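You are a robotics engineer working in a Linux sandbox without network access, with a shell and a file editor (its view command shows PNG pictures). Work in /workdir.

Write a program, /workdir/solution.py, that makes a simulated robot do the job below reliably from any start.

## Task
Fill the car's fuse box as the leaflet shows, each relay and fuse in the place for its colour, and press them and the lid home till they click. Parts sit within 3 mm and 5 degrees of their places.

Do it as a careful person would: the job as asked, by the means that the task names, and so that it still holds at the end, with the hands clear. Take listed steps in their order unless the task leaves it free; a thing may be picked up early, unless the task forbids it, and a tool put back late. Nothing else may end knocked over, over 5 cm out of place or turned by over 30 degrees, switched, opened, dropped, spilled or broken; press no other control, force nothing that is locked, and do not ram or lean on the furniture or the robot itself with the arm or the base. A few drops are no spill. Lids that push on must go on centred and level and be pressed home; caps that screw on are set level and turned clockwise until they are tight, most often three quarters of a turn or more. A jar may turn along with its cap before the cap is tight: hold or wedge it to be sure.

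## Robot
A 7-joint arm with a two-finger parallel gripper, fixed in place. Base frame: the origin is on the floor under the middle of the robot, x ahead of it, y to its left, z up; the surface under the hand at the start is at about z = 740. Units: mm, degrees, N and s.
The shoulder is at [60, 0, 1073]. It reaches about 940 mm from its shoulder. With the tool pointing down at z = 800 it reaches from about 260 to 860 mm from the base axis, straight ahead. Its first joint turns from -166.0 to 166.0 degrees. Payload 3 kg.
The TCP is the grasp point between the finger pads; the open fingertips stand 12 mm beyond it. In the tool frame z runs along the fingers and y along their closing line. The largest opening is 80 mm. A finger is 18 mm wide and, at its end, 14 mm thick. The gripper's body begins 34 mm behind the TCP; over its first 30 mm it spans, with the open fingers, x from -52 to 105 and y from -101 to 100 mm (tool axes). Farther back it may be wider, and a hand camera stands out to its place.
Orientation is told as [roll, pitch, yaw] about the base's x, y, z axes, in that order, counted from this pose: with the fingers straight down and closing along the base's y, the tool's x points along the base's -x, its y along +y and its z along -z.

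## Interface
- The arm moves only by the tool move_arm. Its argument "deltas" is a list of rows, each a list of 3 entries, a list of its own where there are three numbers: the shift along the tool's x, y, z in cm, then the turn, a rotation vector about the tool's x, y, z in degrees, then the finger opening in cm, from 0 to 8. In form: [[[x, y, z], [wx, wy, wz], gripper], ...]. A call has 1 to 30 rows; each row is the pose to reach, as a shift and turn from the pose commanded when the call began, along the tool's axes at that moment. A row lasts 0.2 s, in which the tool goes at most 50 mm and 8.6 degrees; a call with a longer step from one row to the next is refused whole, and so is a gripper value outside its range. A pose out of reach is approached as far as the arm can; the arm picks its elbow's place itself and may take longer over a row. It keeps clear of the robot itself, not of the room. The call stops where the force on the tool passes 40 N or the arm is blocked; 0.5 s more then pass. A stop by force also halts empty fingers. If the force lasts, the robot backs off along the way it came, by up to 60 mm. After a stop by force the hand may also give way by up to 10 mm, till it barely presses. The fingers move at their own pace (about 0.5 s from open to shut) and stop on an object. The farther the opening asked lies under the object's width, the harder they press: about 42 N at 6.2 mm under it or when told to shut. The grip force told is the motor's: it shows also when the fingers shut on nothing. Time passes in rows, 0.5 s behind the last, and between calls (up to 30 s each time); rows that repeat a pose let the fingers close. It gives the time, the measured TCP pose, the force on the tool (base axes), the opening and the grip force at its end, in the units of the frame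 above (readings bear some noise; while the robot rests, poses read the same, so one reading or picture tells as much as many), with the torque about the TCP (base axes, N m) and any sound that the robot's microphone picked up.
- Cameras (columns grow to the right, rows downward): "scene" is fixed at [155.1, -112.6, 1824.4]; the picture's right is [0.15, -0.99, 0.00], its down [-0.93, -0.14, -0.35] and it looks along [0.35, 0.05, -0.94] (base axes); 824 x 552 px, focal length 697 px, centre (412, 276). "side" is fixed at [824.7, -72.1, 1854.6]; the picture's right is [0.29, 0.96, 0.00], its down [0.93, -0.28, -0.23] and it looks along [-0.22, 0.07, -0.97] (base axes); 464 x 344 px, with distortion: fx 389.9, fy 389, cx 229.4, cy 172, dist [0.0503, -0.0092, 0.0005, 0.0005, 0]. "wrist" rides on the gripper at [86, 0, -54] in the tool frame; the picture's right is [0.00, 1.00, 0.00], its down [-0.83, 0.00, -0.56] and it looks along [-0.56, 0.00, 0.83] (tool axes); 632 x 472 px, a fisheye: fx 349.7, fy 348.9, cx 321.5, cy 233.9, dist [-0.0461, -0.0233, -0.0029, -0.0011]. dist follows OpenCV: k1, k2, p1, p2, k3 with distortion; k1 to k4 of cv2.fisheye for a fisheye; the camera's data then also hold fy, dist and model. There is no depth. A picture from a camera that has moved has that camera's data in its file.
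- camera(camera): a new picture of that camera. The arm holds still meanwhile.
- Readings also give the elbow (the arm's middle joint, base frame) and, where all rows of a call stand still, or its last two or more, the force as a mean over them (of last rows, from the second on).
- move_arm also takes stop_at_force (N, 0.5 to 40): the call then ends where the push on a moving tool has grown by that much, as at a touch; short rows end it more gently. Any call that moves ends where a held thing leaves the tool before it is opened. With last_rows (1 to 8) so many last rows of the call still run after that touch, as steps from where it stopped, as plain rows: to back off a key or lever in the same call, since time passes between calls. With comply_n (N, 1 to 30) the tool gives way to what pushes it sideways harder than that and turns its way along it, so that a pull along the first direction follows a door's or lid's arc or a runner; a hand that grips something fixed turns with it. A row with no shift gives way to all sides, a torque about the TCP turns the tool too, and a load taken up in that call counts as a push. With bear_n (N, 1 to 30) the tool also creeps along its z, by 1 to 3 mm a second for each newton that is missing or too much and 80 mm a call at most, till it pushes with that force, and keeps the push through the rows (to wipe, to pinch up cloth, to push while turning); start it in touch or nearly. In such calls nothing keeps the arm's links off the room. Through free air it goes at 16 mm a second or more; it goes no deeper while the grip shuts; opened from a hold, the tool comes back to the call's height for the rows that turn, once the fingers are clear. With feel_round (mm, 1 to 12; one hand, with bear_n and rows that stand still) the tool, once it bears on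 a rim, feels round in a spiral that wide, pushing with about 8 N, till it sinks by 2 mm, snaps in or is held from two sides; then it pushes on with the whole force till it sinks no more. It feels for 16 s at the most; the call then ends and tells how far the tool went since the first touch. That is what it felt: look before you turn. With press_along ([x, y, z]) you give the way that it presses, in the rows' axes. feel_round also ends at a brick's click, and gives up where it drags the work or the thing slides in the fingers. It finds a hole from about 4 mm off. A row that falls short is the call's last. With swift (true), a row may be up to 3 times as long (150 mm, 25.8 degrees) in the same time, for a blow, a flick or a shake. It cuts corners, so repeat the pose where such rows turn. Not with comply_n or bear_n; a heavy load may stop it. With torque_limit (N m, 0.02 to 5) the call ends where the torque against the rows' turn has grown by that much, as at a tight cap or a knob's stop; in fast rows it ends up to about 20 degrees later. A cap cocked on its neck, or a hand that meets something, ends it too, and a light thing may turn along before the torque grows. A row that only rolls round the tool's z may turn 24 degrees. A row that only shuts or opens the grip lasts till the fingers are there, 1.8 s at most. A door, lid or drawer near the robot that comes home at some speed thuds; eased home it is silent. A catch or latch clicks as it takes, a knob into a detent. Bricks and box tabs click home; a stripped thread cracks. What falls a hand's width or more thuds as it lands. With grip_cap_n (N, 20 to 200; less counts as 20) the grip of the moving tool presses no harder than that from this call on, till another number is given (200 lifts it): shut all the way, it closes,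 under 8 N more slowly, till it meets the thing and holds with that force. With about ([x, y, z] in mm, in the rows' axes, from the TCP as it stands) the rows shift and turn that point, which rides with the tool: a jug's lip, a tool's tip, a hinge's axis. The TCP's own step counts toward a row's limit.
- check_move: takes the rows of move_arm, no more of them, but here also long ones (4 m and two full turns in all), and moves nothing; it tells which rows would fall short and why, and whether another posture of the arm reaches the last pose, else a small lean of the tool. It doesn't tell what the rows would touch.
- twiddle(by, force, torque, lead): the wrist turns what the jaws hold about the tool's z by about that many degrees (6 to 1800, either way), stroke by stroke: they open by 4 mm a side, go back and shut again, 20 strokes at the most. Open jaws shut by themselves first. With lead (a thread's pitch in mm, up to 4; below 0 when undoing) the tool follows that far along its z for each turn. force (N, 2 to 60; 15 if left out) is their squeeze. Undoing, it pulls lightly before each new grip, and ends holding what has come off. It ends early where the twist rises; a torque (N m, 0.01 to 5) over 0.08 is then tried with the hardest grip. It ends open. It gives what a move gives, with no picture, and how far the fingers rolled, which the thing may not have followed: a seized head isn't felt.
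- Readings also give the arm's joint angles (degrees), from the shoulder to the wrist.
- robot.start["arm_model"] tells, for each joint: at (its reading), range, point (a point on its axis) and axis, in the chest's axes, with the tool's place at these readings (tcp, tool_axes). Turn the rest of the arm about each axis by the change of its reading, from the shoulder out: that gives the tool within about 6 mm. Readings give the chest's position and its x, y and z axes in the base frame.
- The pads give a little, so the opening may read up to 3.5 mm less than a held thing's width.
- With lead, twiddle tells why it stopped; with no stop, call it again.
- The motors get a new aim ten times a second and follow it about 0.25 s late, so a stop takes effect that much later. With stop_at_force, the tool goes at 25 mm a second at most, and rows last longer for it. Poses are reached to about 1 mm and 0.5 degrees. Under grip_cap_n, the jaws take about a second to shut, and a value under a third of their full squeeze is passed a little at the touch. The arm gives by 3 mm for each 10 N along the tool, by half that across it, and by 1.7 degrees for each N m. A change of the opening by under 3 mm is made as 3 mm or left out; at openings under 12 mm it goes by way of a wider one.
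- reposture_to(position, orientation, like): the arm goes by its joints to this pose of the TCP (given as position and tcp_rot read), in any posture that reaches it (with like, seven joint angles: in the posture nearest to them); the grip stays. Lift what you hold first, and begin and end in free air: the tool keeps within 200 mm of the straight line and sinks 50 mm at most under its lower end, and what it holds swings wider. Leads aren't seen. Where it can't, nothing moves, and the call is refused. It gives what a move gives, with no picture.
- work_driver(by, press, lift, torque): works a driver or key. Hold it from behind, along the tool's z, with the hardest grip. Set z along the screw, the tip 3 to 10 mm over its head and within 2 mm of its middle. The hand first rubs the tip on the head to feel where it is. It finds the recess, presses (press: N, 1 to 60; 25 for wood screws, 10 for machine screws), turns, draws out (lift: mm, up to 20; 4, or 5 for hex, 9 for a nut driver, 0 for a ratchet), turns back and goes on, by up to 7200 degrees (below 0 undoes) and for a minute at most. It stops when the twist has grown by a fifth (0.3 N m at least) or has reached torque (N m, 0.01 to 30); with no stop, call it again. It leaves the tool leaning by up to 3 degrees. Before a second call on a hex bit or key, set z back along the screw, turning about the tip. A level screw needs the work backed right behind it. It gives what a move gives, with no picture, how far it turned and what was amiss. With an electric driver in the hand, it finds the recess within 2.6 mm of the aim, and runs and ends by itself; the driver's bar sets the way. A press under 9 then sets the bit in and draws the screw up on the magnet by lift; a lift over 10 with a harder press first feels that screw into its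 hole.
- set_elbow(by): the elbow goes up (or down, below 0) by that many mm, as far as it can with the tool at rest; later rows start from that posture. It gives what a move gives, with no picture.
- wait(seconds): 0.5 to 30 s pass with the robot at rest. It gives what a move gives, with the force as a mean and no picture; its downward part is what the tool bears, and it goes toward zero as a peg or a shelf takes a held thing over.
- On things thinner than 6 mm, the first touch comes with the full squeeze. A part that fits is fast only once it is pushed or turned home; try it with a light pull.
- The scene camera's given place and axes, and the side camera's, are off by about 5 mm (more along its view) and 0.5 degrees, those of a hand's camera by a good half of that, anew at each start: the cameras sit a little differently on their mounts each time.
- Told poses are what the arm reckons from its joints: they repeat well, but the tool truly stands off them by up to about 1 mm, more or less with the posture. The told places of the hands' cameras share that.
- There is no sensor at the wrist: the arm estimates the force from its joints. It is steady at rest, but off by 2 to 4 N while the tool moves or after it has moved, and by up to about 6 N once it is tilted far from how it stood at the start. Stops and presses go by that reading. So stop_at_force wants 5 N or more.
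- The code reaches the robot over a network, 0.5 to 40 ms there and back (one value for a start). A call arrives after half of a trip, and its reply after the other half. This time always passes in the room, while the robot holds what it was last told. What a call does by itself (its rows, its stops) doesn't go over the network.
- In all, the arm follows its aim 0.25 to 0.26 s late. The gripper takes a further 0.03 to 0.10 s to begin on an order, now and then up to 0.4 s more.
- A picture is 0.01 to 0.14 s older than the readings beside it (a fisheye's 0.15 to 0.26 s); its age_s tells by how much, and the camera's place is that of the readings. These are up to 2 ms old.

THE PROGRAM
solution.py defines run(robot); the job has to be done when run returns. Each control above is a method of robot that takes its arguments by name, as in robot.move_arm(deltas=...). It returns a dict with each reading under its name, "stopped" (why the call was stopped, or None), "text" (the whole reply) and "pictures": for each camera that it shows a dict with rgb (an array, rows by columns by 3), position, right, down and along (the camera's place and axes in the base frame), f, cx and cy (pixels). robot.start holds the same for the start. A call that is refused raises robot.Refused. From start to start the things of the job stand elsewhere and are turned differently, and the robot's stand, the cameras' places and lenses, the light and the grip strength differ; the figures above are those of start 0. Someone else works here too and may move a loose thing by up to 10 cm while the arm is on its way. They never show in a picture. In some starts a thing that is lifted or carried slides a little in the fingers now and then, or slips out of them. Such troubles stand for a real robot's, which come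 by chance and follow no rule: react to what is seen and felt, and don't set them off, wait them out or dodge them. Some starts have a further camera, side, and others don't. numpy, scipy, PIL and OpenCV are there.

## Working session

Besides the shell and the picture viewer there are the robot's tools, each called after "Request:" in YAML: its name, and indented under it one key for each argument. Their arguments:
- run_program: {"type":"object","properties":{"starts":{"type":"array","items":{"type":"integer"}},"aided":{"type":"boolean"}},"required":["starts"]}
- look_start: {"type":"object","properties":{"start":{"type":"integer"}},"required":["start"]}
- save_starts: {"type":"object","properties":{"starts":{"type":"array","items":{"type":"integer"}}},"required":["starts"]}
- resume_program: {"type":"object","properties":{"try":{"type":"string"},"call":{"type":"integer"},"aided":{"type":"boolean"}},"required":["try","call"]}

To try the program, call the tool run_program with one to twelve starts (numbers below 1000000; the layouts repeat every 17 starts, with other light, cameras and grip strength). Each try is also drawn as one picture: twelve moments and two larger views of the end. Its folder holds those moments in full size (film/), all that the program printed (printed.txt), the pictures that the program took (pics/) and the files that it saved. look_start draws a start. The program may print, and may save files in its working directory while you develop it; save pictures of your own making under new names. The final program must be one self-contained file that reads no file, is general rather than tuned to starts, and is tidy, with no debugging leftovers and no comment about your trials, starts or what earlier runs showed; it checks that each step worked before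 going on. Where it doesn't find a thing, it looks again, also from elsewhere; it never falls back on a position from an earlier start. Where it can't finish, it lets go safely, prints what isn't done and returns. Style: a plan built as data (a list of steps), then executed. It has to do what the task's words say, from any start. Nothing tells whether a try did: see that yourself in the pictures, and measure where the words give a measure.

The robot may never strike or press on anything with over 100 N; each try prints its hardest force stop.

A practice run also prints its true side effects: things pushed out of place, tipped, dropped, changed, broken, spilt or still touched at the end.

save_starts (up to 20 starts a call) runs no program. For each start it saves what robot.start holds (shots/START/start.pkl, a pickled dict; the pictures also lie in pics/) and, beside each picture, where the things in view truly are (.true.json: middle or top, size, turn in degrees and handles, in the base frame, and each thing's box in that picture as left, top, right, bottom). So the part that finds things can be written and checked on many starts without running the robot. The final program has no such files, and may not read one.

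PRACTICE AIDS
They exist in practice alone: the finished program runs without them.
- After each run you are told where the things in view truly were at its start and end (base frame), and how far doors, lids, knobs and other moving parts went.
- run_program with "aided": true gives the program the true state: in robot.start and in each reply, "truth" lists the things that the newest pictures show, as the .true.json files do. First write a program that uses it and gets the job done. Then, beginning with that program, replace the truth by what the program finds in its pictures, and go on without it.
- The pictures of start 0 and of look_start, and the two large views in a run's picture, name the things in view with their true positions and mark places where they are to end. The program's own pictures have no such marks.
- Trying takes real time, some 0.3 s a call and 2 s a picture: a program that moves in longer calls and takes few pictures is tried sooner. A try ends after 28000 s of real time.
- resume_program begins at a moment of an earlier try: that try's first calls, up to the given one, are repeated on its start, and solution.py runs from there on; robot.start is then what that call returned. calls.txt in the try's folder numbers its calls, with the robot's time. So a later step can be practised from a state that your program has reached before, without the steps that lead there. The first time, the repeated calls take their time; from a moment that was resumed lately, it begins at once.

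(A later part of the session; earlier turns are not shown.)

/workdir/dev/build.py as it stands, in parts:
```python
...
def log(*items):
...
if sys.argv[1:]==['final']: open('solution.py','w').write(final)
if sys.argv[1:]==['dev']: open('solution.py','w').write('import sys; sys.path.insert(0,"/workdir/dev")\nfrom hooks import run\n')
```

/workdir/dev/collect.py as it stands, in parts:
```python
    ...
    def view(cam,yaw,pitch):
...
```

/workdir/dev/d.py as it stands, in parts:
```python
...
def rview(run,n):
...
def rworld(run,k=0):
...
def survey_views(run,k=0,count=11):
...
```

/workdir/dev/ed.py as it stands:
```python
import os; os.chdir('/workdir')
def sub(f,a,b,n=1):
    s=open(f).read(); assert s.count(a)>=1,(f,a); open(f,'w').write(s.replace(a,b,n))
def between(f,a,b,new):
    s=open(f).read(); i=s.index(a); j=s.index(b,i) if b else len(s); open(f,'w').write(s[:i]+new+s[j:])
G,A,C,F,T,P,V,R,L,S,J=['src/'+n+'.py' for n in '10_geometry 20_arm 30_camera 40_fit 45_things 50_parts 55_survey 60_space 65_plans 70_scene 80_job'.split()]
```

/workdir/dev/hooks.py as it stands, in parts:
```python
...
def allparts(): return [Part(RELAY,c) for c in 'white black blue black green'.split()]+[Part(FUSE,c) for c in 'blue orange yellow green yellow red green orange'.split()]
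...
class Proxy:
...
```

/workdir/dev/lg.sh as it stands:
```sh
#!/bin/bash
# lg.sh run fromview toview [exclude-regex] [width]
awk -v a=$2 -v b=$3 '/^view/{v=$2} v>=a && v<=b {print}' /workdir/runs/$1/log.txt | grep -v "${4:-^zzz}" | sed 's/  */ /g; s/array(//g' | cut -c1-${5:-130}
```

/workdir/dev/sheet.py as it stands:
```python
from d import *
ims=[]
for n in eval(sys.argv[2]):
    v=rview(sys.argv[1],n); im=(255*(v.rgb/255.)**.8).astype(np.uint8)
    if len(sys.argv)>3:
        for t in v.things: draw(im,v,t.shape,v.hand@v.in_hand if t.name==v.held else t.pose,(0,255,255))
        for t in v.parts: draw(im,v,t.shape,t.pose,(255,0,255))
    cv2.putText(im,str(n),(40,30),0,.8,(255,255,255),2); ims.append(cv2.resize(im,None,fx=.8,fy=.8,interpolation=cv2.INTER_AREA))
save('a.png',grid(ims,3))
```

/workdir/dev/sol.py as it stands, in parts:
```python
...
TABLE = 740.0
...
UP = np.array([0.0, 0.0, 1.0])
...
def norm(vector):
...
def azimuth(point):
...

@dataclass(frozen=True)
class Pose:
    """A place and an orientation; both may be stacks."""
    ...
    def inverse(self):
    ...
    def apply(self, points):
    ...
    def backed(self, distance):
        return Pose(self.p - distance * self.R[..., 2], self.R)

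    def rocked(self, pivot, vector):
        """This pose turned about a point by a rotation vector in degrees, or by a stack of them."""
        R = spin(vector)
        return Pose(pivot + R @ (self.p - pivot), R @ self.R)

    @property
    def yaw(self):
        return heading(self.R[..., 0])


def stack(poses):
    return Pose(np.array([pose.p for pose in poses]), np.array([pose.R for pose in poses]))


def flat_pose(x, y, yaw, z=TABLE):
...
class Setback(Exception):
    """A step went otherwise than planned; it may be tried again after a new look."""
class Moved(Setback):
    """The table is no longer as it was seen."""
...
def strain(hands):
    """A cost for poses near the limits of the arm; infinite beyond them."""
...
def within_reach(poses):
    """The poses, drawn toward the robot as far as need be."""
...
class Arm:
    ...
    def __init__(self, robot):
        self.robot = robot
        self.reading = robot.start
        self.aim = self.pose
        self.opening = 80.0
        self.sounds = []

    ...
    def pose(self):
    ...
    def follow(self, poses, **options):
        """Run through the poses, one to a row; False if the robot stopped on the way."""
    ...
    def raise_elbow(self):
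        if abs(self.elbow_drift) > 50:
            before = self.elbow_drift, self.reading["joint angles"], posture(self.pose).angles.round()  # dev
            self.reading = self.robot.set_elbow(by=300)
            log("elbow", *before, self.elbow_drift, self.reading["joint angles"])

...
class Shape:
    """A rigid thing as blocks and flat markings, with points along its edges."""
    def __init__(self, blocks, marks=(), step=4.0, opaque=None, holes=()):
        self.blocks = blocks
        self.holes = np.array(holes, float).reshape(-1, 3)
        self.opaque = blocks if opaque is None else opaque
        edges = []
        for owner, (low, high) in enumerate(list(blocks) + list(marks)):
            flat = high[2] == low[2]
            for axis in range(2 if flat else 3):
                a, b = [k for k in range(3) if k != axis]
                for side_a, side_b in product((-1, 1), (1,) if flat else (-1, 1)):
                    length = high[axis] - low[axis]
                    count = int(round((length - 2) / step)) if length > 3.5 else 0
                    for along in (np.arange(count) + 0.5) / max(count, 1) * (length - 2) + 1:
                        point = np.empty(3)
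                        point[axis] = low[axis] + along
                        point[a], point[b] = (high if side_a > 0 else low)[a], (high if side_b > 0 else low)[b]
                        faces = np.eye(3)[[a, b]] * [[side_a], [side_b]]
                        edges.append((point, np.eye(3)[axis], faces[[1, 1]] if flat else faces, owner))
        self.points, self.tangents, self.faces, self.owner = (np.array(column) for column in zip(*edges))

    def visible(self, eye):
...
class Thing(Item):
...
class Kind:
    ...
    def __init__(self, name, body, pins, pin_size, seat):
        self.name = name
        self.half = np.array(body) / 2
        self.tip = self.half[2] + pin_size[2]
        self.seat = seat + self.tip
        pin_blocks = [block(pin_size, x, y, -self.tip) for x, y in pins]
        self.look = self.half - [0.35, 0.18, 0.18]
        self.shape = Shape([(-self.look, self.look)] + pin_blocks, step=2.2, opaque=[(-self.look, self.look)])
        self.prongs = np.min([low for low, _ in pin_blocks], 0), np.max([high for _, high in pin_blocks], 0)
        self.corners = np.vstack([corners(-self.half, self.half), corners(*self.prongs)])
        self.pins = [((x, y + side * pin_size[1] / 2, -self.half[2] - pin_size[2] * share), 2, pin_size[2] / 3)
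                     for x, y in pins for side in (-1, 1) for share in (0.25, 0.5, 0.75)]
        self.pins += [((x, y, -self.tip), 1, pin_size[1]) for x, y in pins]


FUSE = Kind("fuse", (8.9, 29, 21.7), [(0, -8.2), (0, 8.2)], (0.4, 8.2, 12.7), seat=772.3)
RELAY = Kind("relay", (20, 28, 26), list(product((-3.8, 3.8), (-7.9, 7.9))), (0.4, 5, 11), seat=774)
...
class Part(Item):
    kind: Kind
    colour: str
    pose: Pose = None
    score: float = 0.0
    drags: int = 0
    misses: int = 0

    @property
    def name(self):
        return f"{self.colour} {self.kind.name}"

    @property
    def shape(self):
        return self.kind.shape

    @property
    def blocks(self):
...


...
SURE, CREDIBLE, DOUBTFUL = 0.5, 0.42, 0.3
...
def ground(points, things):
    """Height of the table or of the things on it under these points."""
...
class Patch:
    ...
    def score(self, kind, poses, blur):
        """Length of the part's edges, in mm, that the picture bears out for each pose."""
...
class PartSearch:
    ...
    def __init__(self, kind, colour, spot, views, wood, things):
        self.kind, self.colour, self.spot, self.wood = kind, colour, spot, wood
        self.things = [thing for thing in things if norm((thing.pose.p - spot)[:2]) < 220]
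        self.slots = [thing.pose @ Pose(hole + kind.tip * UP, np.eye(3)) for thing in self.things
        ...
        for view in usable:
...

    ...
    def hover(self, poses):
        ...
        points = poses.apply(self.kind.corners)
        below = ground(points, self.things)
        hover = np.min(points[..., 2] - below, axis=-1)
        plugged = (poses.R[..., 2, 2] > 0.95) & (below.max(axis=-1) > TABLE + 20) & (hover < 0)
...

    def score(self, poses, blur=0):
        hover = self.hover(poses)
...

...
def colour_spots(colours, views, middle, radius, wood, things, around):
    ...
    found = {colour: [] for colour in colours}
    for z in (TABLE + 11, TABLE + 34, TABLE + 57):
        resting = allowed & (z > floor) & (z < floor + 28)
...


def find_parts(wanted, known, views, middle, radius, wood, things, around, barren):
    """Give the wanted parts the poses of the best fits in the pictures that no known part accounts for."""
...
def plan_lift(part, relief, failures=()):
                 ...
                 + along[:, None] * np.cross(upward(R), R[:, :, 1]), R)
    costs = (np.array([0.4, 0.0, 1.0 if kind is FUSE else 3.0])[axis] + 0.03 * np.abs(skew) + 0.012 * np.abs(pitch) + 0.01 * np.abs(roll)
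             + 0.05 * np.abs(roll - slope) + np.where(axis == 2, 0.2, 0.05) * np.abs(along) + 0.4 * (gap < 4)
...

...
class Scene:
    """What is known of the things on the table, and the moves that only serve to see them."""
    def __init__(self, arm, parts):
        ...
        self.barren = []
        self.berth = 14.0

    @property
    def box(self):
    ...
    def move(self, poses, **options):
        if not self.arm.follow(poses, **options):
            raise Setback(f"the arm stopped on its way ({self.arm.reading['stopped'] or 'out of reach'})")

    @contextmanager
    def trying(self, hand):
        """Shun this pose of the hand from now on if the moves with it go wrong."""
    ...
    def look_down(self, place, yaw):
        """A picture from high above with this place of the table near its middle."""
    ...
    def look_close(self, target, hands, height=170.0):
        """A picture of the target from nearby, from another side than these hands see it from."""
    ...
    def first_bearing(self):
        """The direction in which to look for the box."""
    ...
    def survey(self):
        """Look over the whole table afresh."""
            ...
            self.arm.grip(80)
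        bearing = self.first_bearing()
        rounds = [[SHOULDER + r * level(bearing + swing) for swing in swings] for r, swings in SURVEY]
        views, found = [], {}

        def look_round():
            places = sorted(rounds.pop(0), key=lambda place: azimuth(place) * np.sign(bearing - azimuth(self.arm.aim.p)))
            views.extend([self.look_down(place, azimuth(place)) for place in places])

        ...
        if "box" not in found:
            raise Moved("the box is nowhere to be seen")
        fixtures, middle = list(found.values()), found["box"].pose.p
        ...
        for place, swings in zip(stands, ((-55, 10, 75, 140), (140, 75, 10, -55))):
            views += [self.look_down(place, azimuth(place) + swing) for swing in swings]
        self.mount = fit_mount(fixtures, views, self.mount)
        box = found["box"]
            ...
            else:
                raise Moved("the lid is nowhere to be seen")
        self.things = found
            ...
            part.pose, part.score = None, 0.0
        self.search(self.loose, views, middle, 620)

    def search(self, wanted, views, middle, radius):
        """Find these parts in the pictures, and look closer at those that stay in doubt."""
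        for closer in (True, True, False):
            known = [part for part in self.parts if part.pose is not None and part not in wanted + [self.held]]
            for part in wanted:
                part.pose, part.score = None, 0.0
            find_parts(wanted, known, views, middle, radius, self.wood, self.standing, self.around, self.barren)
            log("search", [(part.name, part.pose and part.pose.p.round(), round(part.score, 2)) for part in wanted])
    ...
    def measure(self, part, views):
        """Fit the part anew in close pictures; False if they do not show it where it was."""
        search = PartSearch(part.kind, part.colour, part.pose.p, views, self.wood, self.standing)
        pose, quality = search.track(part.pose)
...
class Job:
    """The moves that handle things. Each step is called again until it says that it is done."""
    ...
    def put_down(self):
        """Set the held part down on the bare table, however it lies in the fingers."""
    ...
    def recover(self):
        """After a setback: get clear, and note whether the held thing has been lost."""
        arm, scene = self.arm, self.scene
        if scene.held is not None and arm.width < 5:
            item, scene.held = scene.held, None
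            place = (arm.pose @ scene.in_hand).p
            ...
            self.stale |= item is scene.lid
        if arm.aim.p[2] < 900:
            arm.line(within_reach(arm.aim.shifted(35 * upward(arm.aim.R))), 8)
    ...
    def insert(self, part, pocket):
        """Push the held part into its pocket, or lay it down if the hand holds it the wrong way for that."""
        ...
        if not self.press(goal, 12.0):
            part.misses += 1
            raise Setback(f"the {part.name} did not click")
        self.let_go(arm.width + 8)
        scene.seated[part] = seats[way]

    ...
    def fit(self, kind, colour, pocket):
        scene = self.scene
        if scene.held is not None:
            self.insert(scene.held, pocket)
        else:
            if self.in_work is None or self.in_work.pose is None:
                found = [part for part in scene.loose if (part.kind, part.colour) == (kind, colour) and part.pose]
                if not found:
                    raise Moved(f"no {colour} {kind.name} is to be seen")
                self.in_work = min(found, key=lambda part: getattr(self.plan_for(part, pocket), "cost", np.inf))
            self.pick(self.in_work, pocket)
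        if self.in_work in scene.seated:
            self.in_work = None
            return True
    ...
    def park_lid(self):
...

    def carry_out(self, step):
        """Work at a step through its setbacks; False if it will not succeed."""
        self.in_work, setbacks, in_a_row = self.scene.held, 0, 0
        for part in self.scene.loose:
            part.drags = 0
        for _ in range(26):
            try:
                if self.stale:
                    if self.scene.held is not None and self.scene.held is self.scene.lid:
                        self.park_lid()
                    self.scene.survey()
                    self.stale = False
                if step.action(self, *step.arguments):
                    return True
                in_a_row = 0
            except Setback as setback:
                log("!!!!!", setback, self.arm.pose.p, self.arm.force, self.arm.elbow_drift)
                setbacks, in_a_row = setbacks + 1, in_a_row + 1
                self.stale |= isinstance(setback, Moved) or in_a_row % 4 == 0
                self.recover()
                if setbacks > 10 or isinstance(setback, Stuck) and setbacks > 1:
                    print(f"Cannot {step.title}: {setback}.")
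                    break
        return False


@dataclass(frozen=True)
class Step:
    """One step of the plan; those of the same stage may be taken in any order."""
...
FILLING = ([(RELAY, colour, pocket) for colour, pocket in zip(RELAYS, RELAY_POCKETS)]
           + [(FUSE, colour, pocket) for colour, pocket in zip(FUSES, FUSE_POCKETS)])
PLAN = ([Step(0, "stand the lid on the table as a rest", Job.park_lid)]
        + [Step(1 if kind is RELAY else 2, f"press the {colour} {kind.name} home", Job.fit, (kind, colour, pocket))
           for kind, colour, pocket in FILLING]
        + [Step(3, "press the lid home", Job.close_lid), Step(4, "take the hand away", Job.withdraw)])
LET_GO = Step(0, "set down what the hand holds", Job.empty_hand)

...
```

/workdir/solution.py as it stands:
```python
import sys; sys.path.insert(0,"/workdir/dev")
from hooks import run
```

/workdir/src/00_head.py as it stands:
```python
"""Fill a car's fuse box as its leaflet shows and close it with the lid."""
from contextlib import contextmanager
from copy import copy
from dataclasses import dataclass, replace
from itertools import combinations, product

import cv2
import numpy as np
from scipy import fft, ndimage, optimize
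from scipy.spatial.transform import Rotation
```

```bash
cd /workdir; for f in runs/*/log.txt; do n=$(grep -c "left the tool" $f); t=$(grep -c '^take' $f); t20=$(grep '^take' $f | grep -c ' 20.0 '); if [ $t -gt 0 ]; then echo "$(basename $(dirname $f)) $n/$t/$t20"; fi; done | tr '\n' ';'; echo; grep -h -B12 "left the tool" runs/0[12]*/log.txt runs/03*/log.txt | grep '^take\|left the' | sed 's/  */ /g' | cut -c1-150 | tail -50
```

```text
017_start17 0/8/0;018_start17 0/14/0;019_start17 0/29/0;019_start18 1/35/0;020_start19 0/19/1;020_start20 0/10/0;020_start21 4/30/2;020_start22 0/25/1;021_start17 0/13/1;021_start19 0/25/1;021_start20 1/26/3;021_start22 0/26/1;022_start17 1/28/2;022_start20 0/23/1;022_start23 0/23/3;022_start24 0/25/3;022_start25 0/26/5;022_start26 1/30/2;023_start21 3/38/0;023_start27 0/25/4;023_start28 1/25/1;023_start29 0/25/2;023_start30 0/24/1;023_start31 0/24/4;023_start32 0/27/2;023_start33 0/23/2;024_start21 0/3/0;027_start21 0/1/0;027_start4 0/1/1;028_start21 0/1/0;028_start4 0/1/0;030_start21 0/5/0;030_start38 0/4/0;030_start4 0/5/0;031_start17 0/38/3;031_start18 4/30/4;031_start19 3/36/5;031_start20 0/31/2;
take lid lift 0.48 [ 30. -16. -0.] short 0.0 off [-0.21 0.33 -0.61]
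!!!!! the arm stopped on its way (stopped in row 4: the held thing left the tool; the commanded pose is now the measured one)
take black relay 200.0 0.8 [54. 0. 0.] short 0.0 off [-0.25 -0.77 0.2 ]
!!!!! the arm stopped on its way (stopped in row 5: the held thing left the tool; the commanded pose is now the measured one)
take green fuse 200.0 0.29 [-135. 0. 0.] short 0.0 off [0.6 0.11 0.76]
!!!!! the arm stopped on its way (stopped in row 22: the held thing left the tool; the commanded pose is now the measured one)
take green fuse 200.0 2.18 [ 10. -18. 25.] short 0.0 off [-0.7 -0.08 0.37]
!!!!! the arm stopped on its way (stopped in row 5: the held thing left the tool; the commanded pose is now the measured one)
take green fuse 200.0 2.61 [-170. 29. -26.] short 0.0 off [-0.23 -0.12 0.01]
!!!!! the arm stopped on its way (stopped in row 18: the held thing left the tool; the commanded pose is now the measured one)
!!!!! the arm stopped on its way (stopped in row 4: the held thing left the tool; the commanded pose is now the measured one) [481.9 -67.1 856.5] [ 0.
take white relay 200.0 0.55 [-15. 0. 0.] short 0.0 off [0.01 0.14 0.45]
!!!!! the arm stopped on its way (stopped in row 5: the held thing left the tool; the commanded pose is now the measured one) [ 483.4 -331.1 801.3] [-
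!!!!! the arm stopped on its way (stopped in row 5: the held thing left the tool; the commanded pose is now the measured one) [ 361.8 629. 1008.7] [ 0
take black relay 200.0 0.14 [-44. 0. 0.] short 0.0 off [ 0.57 -0.75 0.56]
!!!!! the arm stopped on its way (stopped in row 7: the held thing left the tool; the commanded pose is now the measured one) [495.2 257.7 856.5] [-1.
take black relay 200.0 1.18 [62. 0. 0.] short 0.0 off [ 0.3 -0.52 0.5 ]
!!!!! the arm stopped on its way (stopped in row 6: the held thing left the tool; the commanded pose is now the measured one) [554.8 271.7 810.8] [ 0.
take green relay 200.0 0.14 [135. 0. 0.] short 0.0 off [0.4 0.14 0.45]
!!!!! the arm stopped on its way (stopped in row 12: the held thing left the tool; the commanded pose is now the measured one) [536.3 373.6 855.6] [-0
take white relay 200.0 0.72 [ 0. 72. 0.] short 0.0 off [-0.09 0.19 -0.38]
!!!!! the arm stopped on its way (stopped in row 5: the held thing left the tool; the commanded pose is now the measured one) [447. 231.2 840. ] [ 0.8
take black relay 200.0 0.1 [99. 0. 0.] short 0.0 off [0.25 0.47 0.7 ] width 28.0
take black relay 200.0 0.1 [91. 0. 0.] short 0.0 off [0.21 0.2 0.3 ] width 28.0
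!!!!! the arm stopped on its way (stopped in row 5: the held thing left the tool; the commanded pose is now the measured one) [487.4 381.5 838.6] [ 1.
take yellow fuse 20.0 1.1 [25. 0. 0.] short 0.0 off [-0.4 0.27 0. ] width 34.4
!!!!! the arm stopped on its way (stopped in row 6: the held thing left the tool; the commanded pose is now the measured one) [189.7 420.7 845.3] [ 1.
take yellow fuse 20.0 1.08 [44. 0. 0.] short 0.0 off [-0.01 0.34 0.19] width 34.4
!!!!! the arm stopped on its way (stopped in row 5: the held thing left the tool; the commanded pose is now the measured one) [145.3 373.6 817.3] [ 1.
take green fuse 20.0 1.4 [39. 0. 0.] short 0.0 off [-0.22 0.11 -0.2 ] width 38.53
!!!!! the arm stopped on its way (stopped in row 11: the held thing left the tool; the commanded pose is now the measured one) [325.2 579.4 806.7] [ 1
take lid 200.0 0.53 [132. 8. -0.] short 0.0 off [ 0.23 -0.36 -0.38] width 13.7
!!!!! the arm stopped on its way (stopped in row 4: the held thing left the tool; the commanded pose is now the measured one) [816.6 275. 838.4] [0.4 
take lid 200.0 1.04 [132. 32. -1.] short 0.0 off [ 0.06 0.41 -0.4 ] width 13.7
!!!!! the arm stopped on its way (stopped in row 5: the held thing left the tool; the commanded pose is now the measured one) [815.8 274.8 842. ] [-1.
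take yellow fuse 20.0 2.22 [133. -10. 0.] short 0.0 off [-0.57 -0.11 -0.71] width 34.72
!!!!! the arm stopped on its way (stopped in row 5: the held thing left the tool; the commanded pose is now the measured one) [337.4 739.4 793.8] [0.8
```

```bash
cd /workdir; dev/lg.sh 031_start17 112 133 '^elbow\|^check' 150 | head -70; export OMP_NUM_THREADS=1 OPENBLAS_NUM_THREADS=1; cd dev; python3 sheet.py 031_start17 "[123,126,128,129,130,132]" o
```

```text
view 112 [532.8 258.8 860.8] [24. 0. 0.] t 1192.7 elbow 1 q [ 29 18 0 130 1 33 4] [ 0. 33. 4.]
view 113 [522.7 256.6 827.9] [159. 0. 0.] t 1198.0 elbow -46 q [ 7 23 20 131 -17 29 -119] [ -1. 28. -130.]
measure green fuse 2 0.67 [526.64 256.37 744.28] [ 0.21 0.33 -0.67] [-1. 0. -0.]
take green fuse 200.0 0.72 [-20. 0. 0.] short 0.0 off [0.12 0.64 0.3 ] width 32.37
 width 28.7 [ 0. -1.9 1.3]
CHAOS drop green fuse [465.14 535.87 860. ]
!!!!! chaos [464.8 535.6 860.5] [-2.2 -2.3 -0.9] -7.48
view 114 [470.6 538.7 911.4] [28. 0. 0.] t 1233.3 elbow 6 q [55 32 -3 96 2 52 24] [ 0. 52. 25.]
view 115 [464.6 535. 878.2] [150. -0. 0.] t 1238.2 elbow -40 q [ 38 36 17 98 -13 48 -90] [ 0. 47. -98.]
measure green fuse 2 0.24 [465.96 551.77 798.93] [ 1.34 15.98 3.43] [-0.89 0.11 0.44]
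view 116 [ 494.9 517.2 1001.5] [148. -0. -0.] t 1241.3 elbow -31 q [ 34 27 18 93 -9 61 -93] [ 0. 61. -98.]
view 117 [ 429.5 530.1 1002. ] [8. 0. 0.] t 1246.8 elbow -3 q [ 53 20 2 101 -1 58 47] [ 0. 58. 47.]
view 118 [ 420. 423.1 1025.3] [ 68. -15. 0.] t 1250.2 elbow 1 q [ 42 -2 6 132 9 36 -26] [ 9. 36. -26.]
view 119 [ 488.2 561.5 1001.5] [-132. 0. 0.] t 1256.3 elbow -30 q [ 40 33 17 84 -10 65 -170] [ 0. 65. -176.]
search [('green fuse', [513., 538., 750.]), 0.5)]
view 120 [558. 541.3 890.3] [-175. -15. -0.] t 1259.6 elbow -19 q [ 38 55 12 60 0 77 -139] [ 10. 78. -143.]
search [('green fuse', [513., 538., 751.]), 0.49)]
view 121 [539.1 500.5 890.2] [125. -15. 0.] t 1263.0 elbow -11 q [ 40 36 4 95 16 48 -93] [ 20. 49. -95.]
search [('green fuse', [513., 538., 751.]), 0.48)]
!!!!! the green fuse was not where it had been [539.1 500.5 890.2] [-0.2 -0.7 1. ] -10.65
view 122 [506.4 539.8 866. ] [165. -0. 0.] t 1270.9 elbow -10 q [ 47 40 4 90 -3 50 -113] [ 0. 50. -115.]
view 123 [512.7 537.7 848.3] [45. -0. 0.] t 1275.8 elbow 43 q [ 64 44 -17 89 15 49 -4] [-0. 48. 5.]
measure green fuse 2 0.59 [512.51 538.62 750.61] [-0.23 0.22 -0.03] [-0. -0. -1.]
 touch 8 24.44 [-1.4 -0.2 1.8]
 touch 9 24.44 [-1.1 0.9 -0.8]
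drag green fuse 2.21 [ 8.68 -49.24 0. ] [45. 0. 0.] short 24.44
view 124 [507.4 541.8 866.4] [145. 0. 0.] t 1294.9 elbow -5 q [ 49 41 2 90 -2 50 -93] [ -0. 50. -94.]
view 125 [508.8 536.4 832.6] [28. 0. 0.] t 1300.9 elbow 21 q [57 44 -8 90 8 47 18] [ 0. 46. 22.]
measure green fuse 2 0.63 [513.34 538.83 750.28] [ 0.82 0.21 -0.33] [-0. -0. -1.]
take green fuse 200.0 3.48 [28. 0. 0.] short 0.0 off [-0.42 0.28 -0.2 ] width 8.9
 width 8.4 [ 0.7 -1.8 0.3]
view 126 [314.7 514.8 860.4] [ -0. 50. -16.] t 1318.5 elbow 0 q [53 45 0 86 30 93 50] [30. 93. 50.]
 held green fuse 0.67 [-4.51 -0.41 7.33] [-0.29 -0.41 0.2 ] [-0.13 0.49 -0.83] 0.0
lay green fuse 7.08 [-1. 49. -9.] short 0.0
view 127 [318.2 509.8 923.8] [-21. 0. -0.] t 1331.3 elbow 14 q [ 73 15 -10 122 4 43 82] [ 0. 43. 84.]
view 128 [289.9 510.1 884.7] [ 97. 0. -20.] t 1336.2 elbow 6 q [ 72 16 -4 130 -35 29 1] [-37. 29. 2.]
measure green fuse 2 0.67 [301.16 509.89 798.58] [-10.41 -2.28 -8.58] [-0.03 -0.01 1. ]
take green fuse 200.0 0.29 [92. -2. 1.] short 0.0 off [0.2 0.26 0.88] width 29.0
 width 28.7 [-0.5 -1.3 0. ]
view 129 [521.2 31.4 855.8] [150. -0. 0.] t 1353.4 elbow -5 q [ -1 9 5 145 -2 27 -145] [ 0. 27. -146.]
 held green fuse 0.53 [-0.07 -0.36 8.58] [-0.48 -0.36 -0.84] [ 0.03 -0.14 -0.73] 0.0
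view 130 [581.2 30.7 828.6] [90. -0. 0.] t 1360.9 elbow 12 q [ 9 20 -6 133 5 27 -90] [ 0. 27. -86.]
 box 0.74 [ 0.18 0.13 -0.1 ] [ 0.57 0.07 -0.03]
 held green fuse 0.54 [0.11 0.5 8.97] [0.18 0.86 0.4 ] [0.81 1.62 0.28] 0.0
insert green fuse [89. -0. 0.] [580.38 30.7 804.11]
 push [-0.18 -0.2 9.49] [-2. -0.7 -0.3]
 push [-0.28 0. 6.99] [-1.7 -3. 0.6]
 push [-0.18 -0.3 5.19] [-0.6 -1.4 0.9]
 push [0.42 0.1 2.99] [1.4 0. 0. ]
 push [0.32 0. 0.79] [ 0.3 -0.3 -0.8]
 push [0.42 0. 0.69] [-1.7 -0.3 5.4]
 push [0.42 0. 0.69] [-3.4 -0.6 9.7]
 push [0.42 0. 0.69] [-2.6 -0.9 15.7]
 push [0.52 0. 0.59] [-4.1 -1.1 20. ]
 push [ 0.62 -0.1 0.49] [-5. -1.6 22.3]
 push [ 0.82 -0.1 0.49] [-4.2 -1.5 18. ]
 push [ 0.92 -0.2 0.29] [-4.7 -0.6 23.7]
 push [ 0.92 -0.2 0.29] [-4.2 -1.8 26. ]
 push [ 0.92 -0.2 0.19] [-5. -1.9 28.1]
 push [ 1.32 -0.2 0.19] [-1.2 -1.7 24.9]
 push [ 1.32 -0.3 0.09] [-1.8 -0.5 30.9]
 press [ 1.32 -0.3 0.09] [-1.8 -0.5 30.9] 28.7 [] None
!!!!! the green fuse did not click [580.2 30.3 828.6] [-1.3 -1. -1.8] 9.22
view 131 [520.5 30.3 854.5] [149. -0. 0.] t 1401.3 elbow -4 q [ 0 9 4 145 -2 26 -144] [ -0. 26. -145.]
 held green fuse 0.53 [-0.4 0.19 8.07] [-0.33 0.55 -0.51] [-0.99 -0.29 0.62] 0.01
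view 132 [581.4 29.7 829.1] [90. 0. -1.] t 1408.2 elbow 12 q [ 10 20 -6 134 5 25 -90] [ -0. 25. -86.]
 box 0.74 [ 0.34 0.01 -0.06] [ 0.64 -0.06 0.02]
 held green fuse 0.5 [0.02 1.56 8.36] [0.42 1.37 0.29] [-0.94 0.75 -1.8 ] 0.0
insert green fuse [90. 0. -1.] [581.01 30.62 803.58]
 push [-0.11 0.98 9.72] [-1.2 -1.5 -0.4]
```

View /workdir/v/a.png

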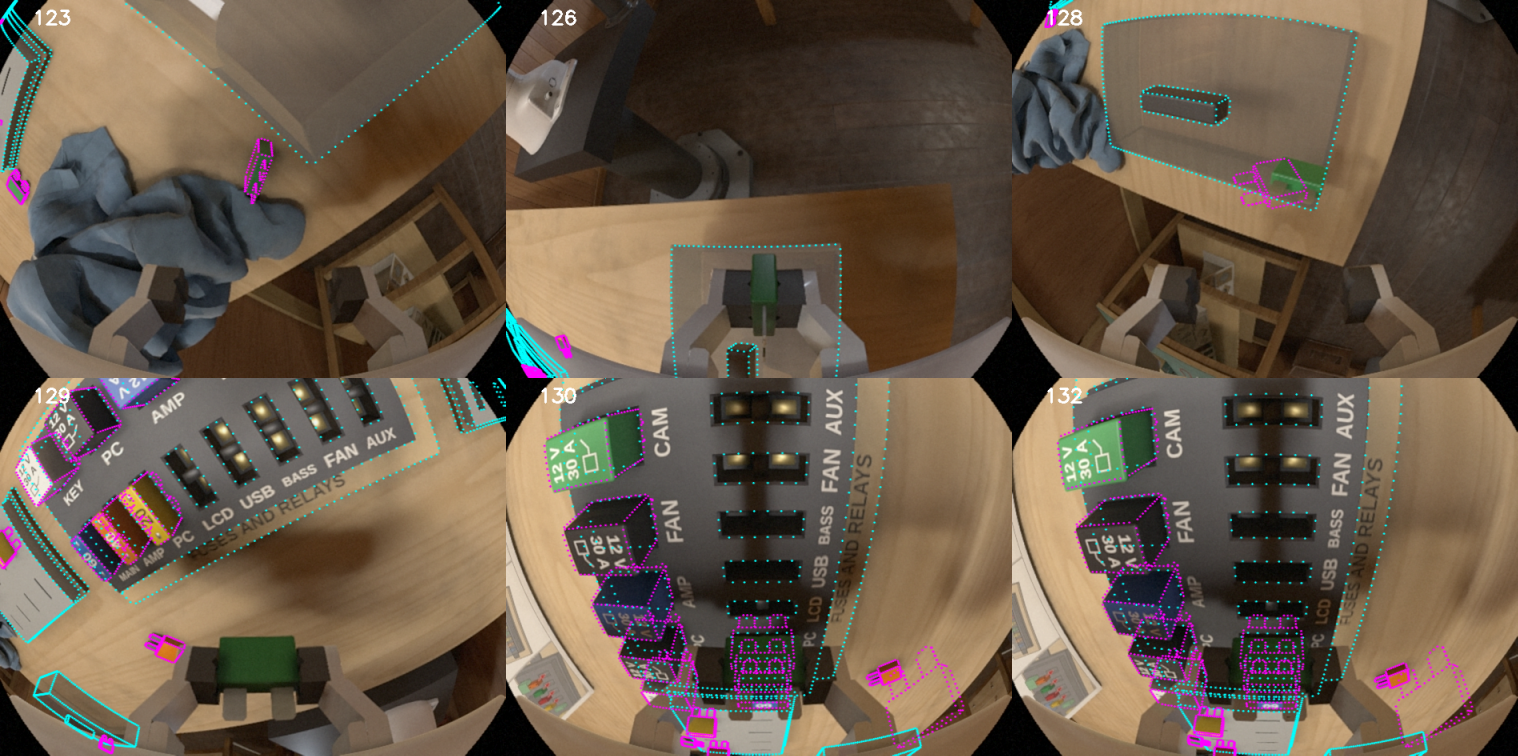

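```bash
cd /workdir; export OMP_NUM_THREADS=1 OPENBLAS_NUM_THREADS=1; cat > /tmp/e.py <<'EOF'
import sys; sys.path.insert(0,'/workdir/dev')
from ed import *
sub(F,'''        self.points, self.tangents, self.faces, self.owner = (np.array(column) for column in zip(*edges))
''','''        self.points, self.tangents, self.faces = (np.array(column) for column in zip(*edges))
        self.radius = norm(self.points[:, :2]).max()
''')
sub(F,"for owner, (low, high) in enumerate(list(blocks) + list(marks)):","for low, high in [*blocks, *marks]:")
sub(F,"faces[[1, 1]] if flat else faces, owner))","faces[[1, 1]] if flat else faces))")
sub(T,'''        self.prongs = np.min(''','''        self.body = Shape([(-self.half, self.half)])
        self.prongs = np.min(''')
sub(P,"self.things = [thing for thing in things if norm((thing.pose.p - spot)[:2]) < 220]",
      "self.things = [thing for thing in things if norm((thing.pose.p - spot)[:2]) < thing.shape.radius + 70]")
between(P,'''        below = ground(points, self.things)
        hover =''','''    def score(self, poses, blur=0):''','''        hover = np.min(points[..., 2] - ground(points, self.things), axis=-1)
        slotted = ground(poses.p, [thing for thing in self.things if len(thing.shape.holes)]) > TABLE + 20
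        return np.where(slotted & (poses.R[..., 2, 2] > 0.95) & (hover < 0), np.minimum(0, hover + 18), hover)

''')
sub(V,"for z in (TABLE + 11, TABLE + 34, TABLE + 57):","for z in TABLE + np.array([11, 34, 57, 79]):")
sub(S,'''    @property
    def loose(self):''','''    @property
    def supports(self):
        """Whatever a loose part may lie on or hide behind."""
        return self.standing + [Thing(part.name, part.kind.body, self.box.pose @ seat)
                                for part, seat in self.seated.items()]

    @property
    def loose(self):''')
sub(S,"find_parts(wanted, known, views, middle, radius, self.wood, self.standing, self.around, self.barren)","find_parts(wanted, known, views, middle, radius, self.wood, self.supports, self.around, self.barren)")
sub(S,"part.pose.p, views, self.wood, self.standing)","part.pose.p, views, self.wood, self.supports)")
EOF
python3 /tmp/e.py; python3 dev/build.py; cat > dev/t42.py <<'EOF'
from d import *
import time
def seated_of(v):
    box=[t for t in v.things if t.name=='box'][0]; out=[]
    for p in v.parts:
        l=box.pose.inverse().apply(p.pose.p)
        if abs(p.pose.p[2]-p.kind.seat)<.01: out.append(p)
    return out
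for run,ns,truth in (('031_start18',range(138,142),(461,356,811)),('031_start20',range(137,141),(635,-183,815))):
    V=[rview(run,n) for n in ns]; v=V[-1]; S=rworld(run,0)[0]; se=seated_of(v)
    things=v.things+[Thing(p.name,p.kind.body,p.pose) for p in se]; print(run,len(se))
    for kind,col in ((FUSE,'green'),(FUSE,'orange'),(FUSE,'yellow'),(FUSE,'red'),(FUSE,'blue'),(RELAY,'black'),(RELAY,'white'),(RELAY,'green'),(RELAY,'blue')):
        t=time.time(); w=Part(kind,col); find_parts([w],[p for p in v.parts if p in se or p.name!='green fuse'],V,np.array(truth,float),190,v.wood,things,S,[])
        print(w.name,w.pose and (w.pose.p,w.pose.R[2]),round(w.score,2),round(time.time()-t,1))
    S,T,P,V,wood=survey_views(run,3)
    w=Part(FUSE,'green'); t=time.time(); find_parts([w],se,V,T[0].pose.p,620,wood,things,S,[]); print('survey',w.pose and w.pose.p,w.score,time.time()-t)
EOF
cd dev; python3 t42.py
```

```text
031_start18 11
green fuse (array([459.17, 350.75, 811.16]), array([-1., -0.,  0.])) 0.68 0.3
orange fuse None 0.0 0.1
yellow fuse (array([498.5 , 381.38, 808.8 ]), array([-0.96,  0.27,  0.04])) 0.33 0.9
red fuse None 0.0 0.6
blue fuse None 0.0 1.3
black relay (array([430.62, 430.35, 808.59]), array([-0.87, -0.12, -0.48])) 0.39 4.0
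white relay None 0.0 4.3
green relay (array([559.52, 467.72, 820.12]), array([-0.99, -0.08, -0.07])) 0.39 3.4
blue relay None 0.0 1.3
survey [459.22 350.89 810.94] 0.6641065858303568 1.610835313796997
031_start20 11
green fuse (array([ 639.1 , -188.22,  815.78]), array([-1.,  0., -0.])) 0.6 0.3
orange fuse None 0.0 1.1
yellow fuse None 0.0 1.3
red fuse None 0.0 0.8
blue fuse None 0.0 2.6
black relay None 0.0 3.5
white relay None 0.0 3.6
green relay None 0.0 3.3
blue relay None 0.0 2.9
survey [ 639.18 -187.75  815.08] 0.616326946448633 1.5057721138000488
```

```bash
cd /workdir; cat > /tmp/e.py <<'EOF'
import sys; sys.path.insert(0,'/workdir/dev')
from ed import *
sub('src/00_head.py',"import contextmanager","import contextmanager, suppress")
sub(A,'''@dataclass
class Posture:''','''class Missing(Moved, Stuck):
    """A look over the whole table has not shown what is needed."""


@dataclass
class Posture:''')
sub(A,'''        self.opening = 80.0
        self.sounds''','''        self.opening, self.squeeze = 80.0, 200.0
        self.sounds''')
between(A,'''            before = self.elbow_drift''',None,'''            with suppress(self.robot.Refused):
                self.reading = self.robot.set_elbow(by=300)

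    def grip(self, opening, squeeze=200.0):
        self.opening, self.squeeze = float(np.clip(opening, 0, 80)), squeeze
        self.follow([self.aim] * (2 if squeeze > 100 else 8), grip_cap_n=squeeze)
''')
sub(T,"    misses: int = 0\n","    misses: int = 0\n    slips: int = 0\n")
sub(L,"np.array([0.4, 0.0, 1.0 if kind is FUSE else 3.0])[axis]","np.array([0.4, 0.0, (1.0 if kind is FUSE else 3.0) + 1.5 * part.slips])[axis]")
sub(S,'''        self.berth = 14.0
''','''        self.berth = 14.0
        self.asides = cycle((0, 40, -40))
''')
sub('src/00_head.py',"import combinations, product","import cycle, product")
sub(S,'''or 'out of reach'})")
''','''or 'out of reach'})")
        if self.held is not None and self.arm.width < 5:
            raise Setback(f"the {self.held.name} has slipped out")
''')
sub(S,'''        bearing = self.first_bearing()
''','''        bearing, aside = self.first_bearing(), next(self.asides)
''')
sub(S,"views.extend([self.look_down(place, azimuth(place)) for place in places])","views.extend([self.look_down(place, azimuth(place) + aside) for place in places])")
sub(S,"azimuth(place) + swing) for swing in swings]\n        self.mount","azimuth(place) + swing + aside / 2) for swing in swings]\n        self.mount")
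sub(S,'raise Moved("the box is nowhere','raise Missing("the box is nowhere')
sub(S,'raise Moved("the lid is nowhere','raise Missing("the lid is nowhere')
sub(S,'''        self.search(self.loose, views, middle, 620)
''','''        self.search(self.loose, views, middle, 620)
        if missing := [part for part in self.loose if part.score < CREDIBLE]:
            while rounds:
                look_round()
            for thing in 2 * self.standing:
                views.append(self.look_close(thing.pose.p + 50 * UP, [view.hand for view in views], 200.0))
            self.search(missing, views, middle, 620)
''')
between(J,'''        if scene.held is not None and arm.width < 5:
            item, scene.held = scene.held, None''','''        if arm.aim.p[2] < 900:''','''        if scene.held is not None:
            arm.grip(0, arm.squeeze)
        if scene.held is not None and arm.width < 5:
            item, scene.held = scene.held, None
            item.pose = arm.pose @ scene.in_hand
            if item is scene.lid:
                self.stale = True
            else:
                item.pose = Pose(np.append(item.pose.p[:2], ground(item.pose.p, scene.supports) + 8), item.pose.R)
                item.slips += 1
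''')
sub(J,'''            part.misses += 1
''','''            part.misses += 1
            if part.misses % 2 == 0:
                self.put_down()
''')
sub(J,'raise Moved(f"no {colour}','raise Missing(f"no {colour}')
between(J,'''    def carry_out(self, step):''','''@dataclass(frozen=True)
class Step''','''    def carry_out(self, step):
        """Work at a step through its setbacks; gives what stood in its way, or None once it is done."""
        self.in_work, setbacks, in_a_row = self.scene.held, [], 0
        for part in self.scene.loose:
            part.drags = 0
        for _ in range(40):
            try:
                if self.stale:
                    if self.scene.held is not None and self.scene.held is self.scene.lid:
                        self.park_lid()
                    self.scene.survey()
                    self.stale = False
                if step.action(self, *step.arguments):
                    return None
                in_a_row = 0
            except (Setback, self.arm.robot.Refused, ValueError) as setback:
                log("!!!!!", setback, self.arm.pose.p, self.arm.force, self.arm.elbow_drift)
                log(*([] if isinstance(setback, Setback) else [__import__("traceback").format_exc()]))
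                setbacks.append(setback)
                in_a_row += 1
                self.stale |= isinstance(setback, Moved) or in_a_row % 4 == 0
                self.recover()
                if len(setbacks) > 12 or sum(isinstance(other, Stuck) for other in setbacks) > 1:
                    return str(setback)
        return "the moves made no headway"


''')
between(J,'''LET_GO = Step''',None,'''GIVING_UP = [Step(0, "set down what the hand holds", Job.empty_hand), PLAN[-1]]


def run(robot):
    """Go through the plan; a step that fails is put off once to the end of its stage."""
    job = Job(robot, [Part(kind, colour) for kind, colour, _ in FILLING])
    todo, put_off = list(PLAN), set()
    while todo:
        step = todo[0]
        log("=====", step.title)
        trouble = job.carry_out(step)
        if trouble is None:
            todo.pop(0)
        elif any([job.carry_out(other) for other in GIVING_UP]) or step in put_off:
            print(f"Cannot {step.title}: {trouble}.")
            print("Not done: " + "; ".join(other.title for other in todo) + ".")
            return
        else:
            put_off.add(step)
            todo.sort(key=lambda other: (other.stage, other is step))
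    print("Done.")
''')
EOF
python3 /tmp/e.py; python3 dev/build.py dev; grep -n "combinations" src/*.py
cat > dev/chaoslid.py <<'EOF'
_travel=Scene.travel; NDROP=[0]; RNG=[]
def travel(self,goal,relief=None):
    if 'lid' in self.things and self.held is self.lid and NDROP[0]<DROPS:
        if not RNG: RNG.append(np.random.default_rng(int(abs(self.box.pose.p[0]*1000))+SEED))
        rng=RNG[0]; NDROP[0]+=1
        size=rng.choice([2,15,40,90]); off=rng.normal(size=3)*[1,1,0]*size
        base=self.box.pose if rng.random()<ONBOX else self.things[['fuse stand','relay stand'][rng.integers(2)]].pose
        homes=stack([flat_pose(*(base.p+off)[:2],base.yaw+f+rng.normal()*size/3,TABLE+85) for f in (0,180)])@self.in_hand.inverse()
        g=within_reach(homes[np.argmin(strain(homes))]); _travel(self,g); log('CHAOS lid',size,off); self.arm.grip(70); self.arm.grip(0); raise Setback('chaos')
    _travel(self,goal,relief)
Scene.travel=travel
EOF
cat > dev/mode.py <<'EOF'
SEED=1; DROPS=1; ONBOX=.85
exec(open('/workdir/dev/chaoslid.py').read())
def run(robot):
    job=Job(Proxy(robot),allparts())
    try:
        job.scene.survey(); job.park_lid()
    except Setback as e:
        log('!!!!!',e); job.recover()
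    try: job.scene.survey()
    except Setback as e: log('!!!!!',e)
EOF
```

```text
(no output)
```

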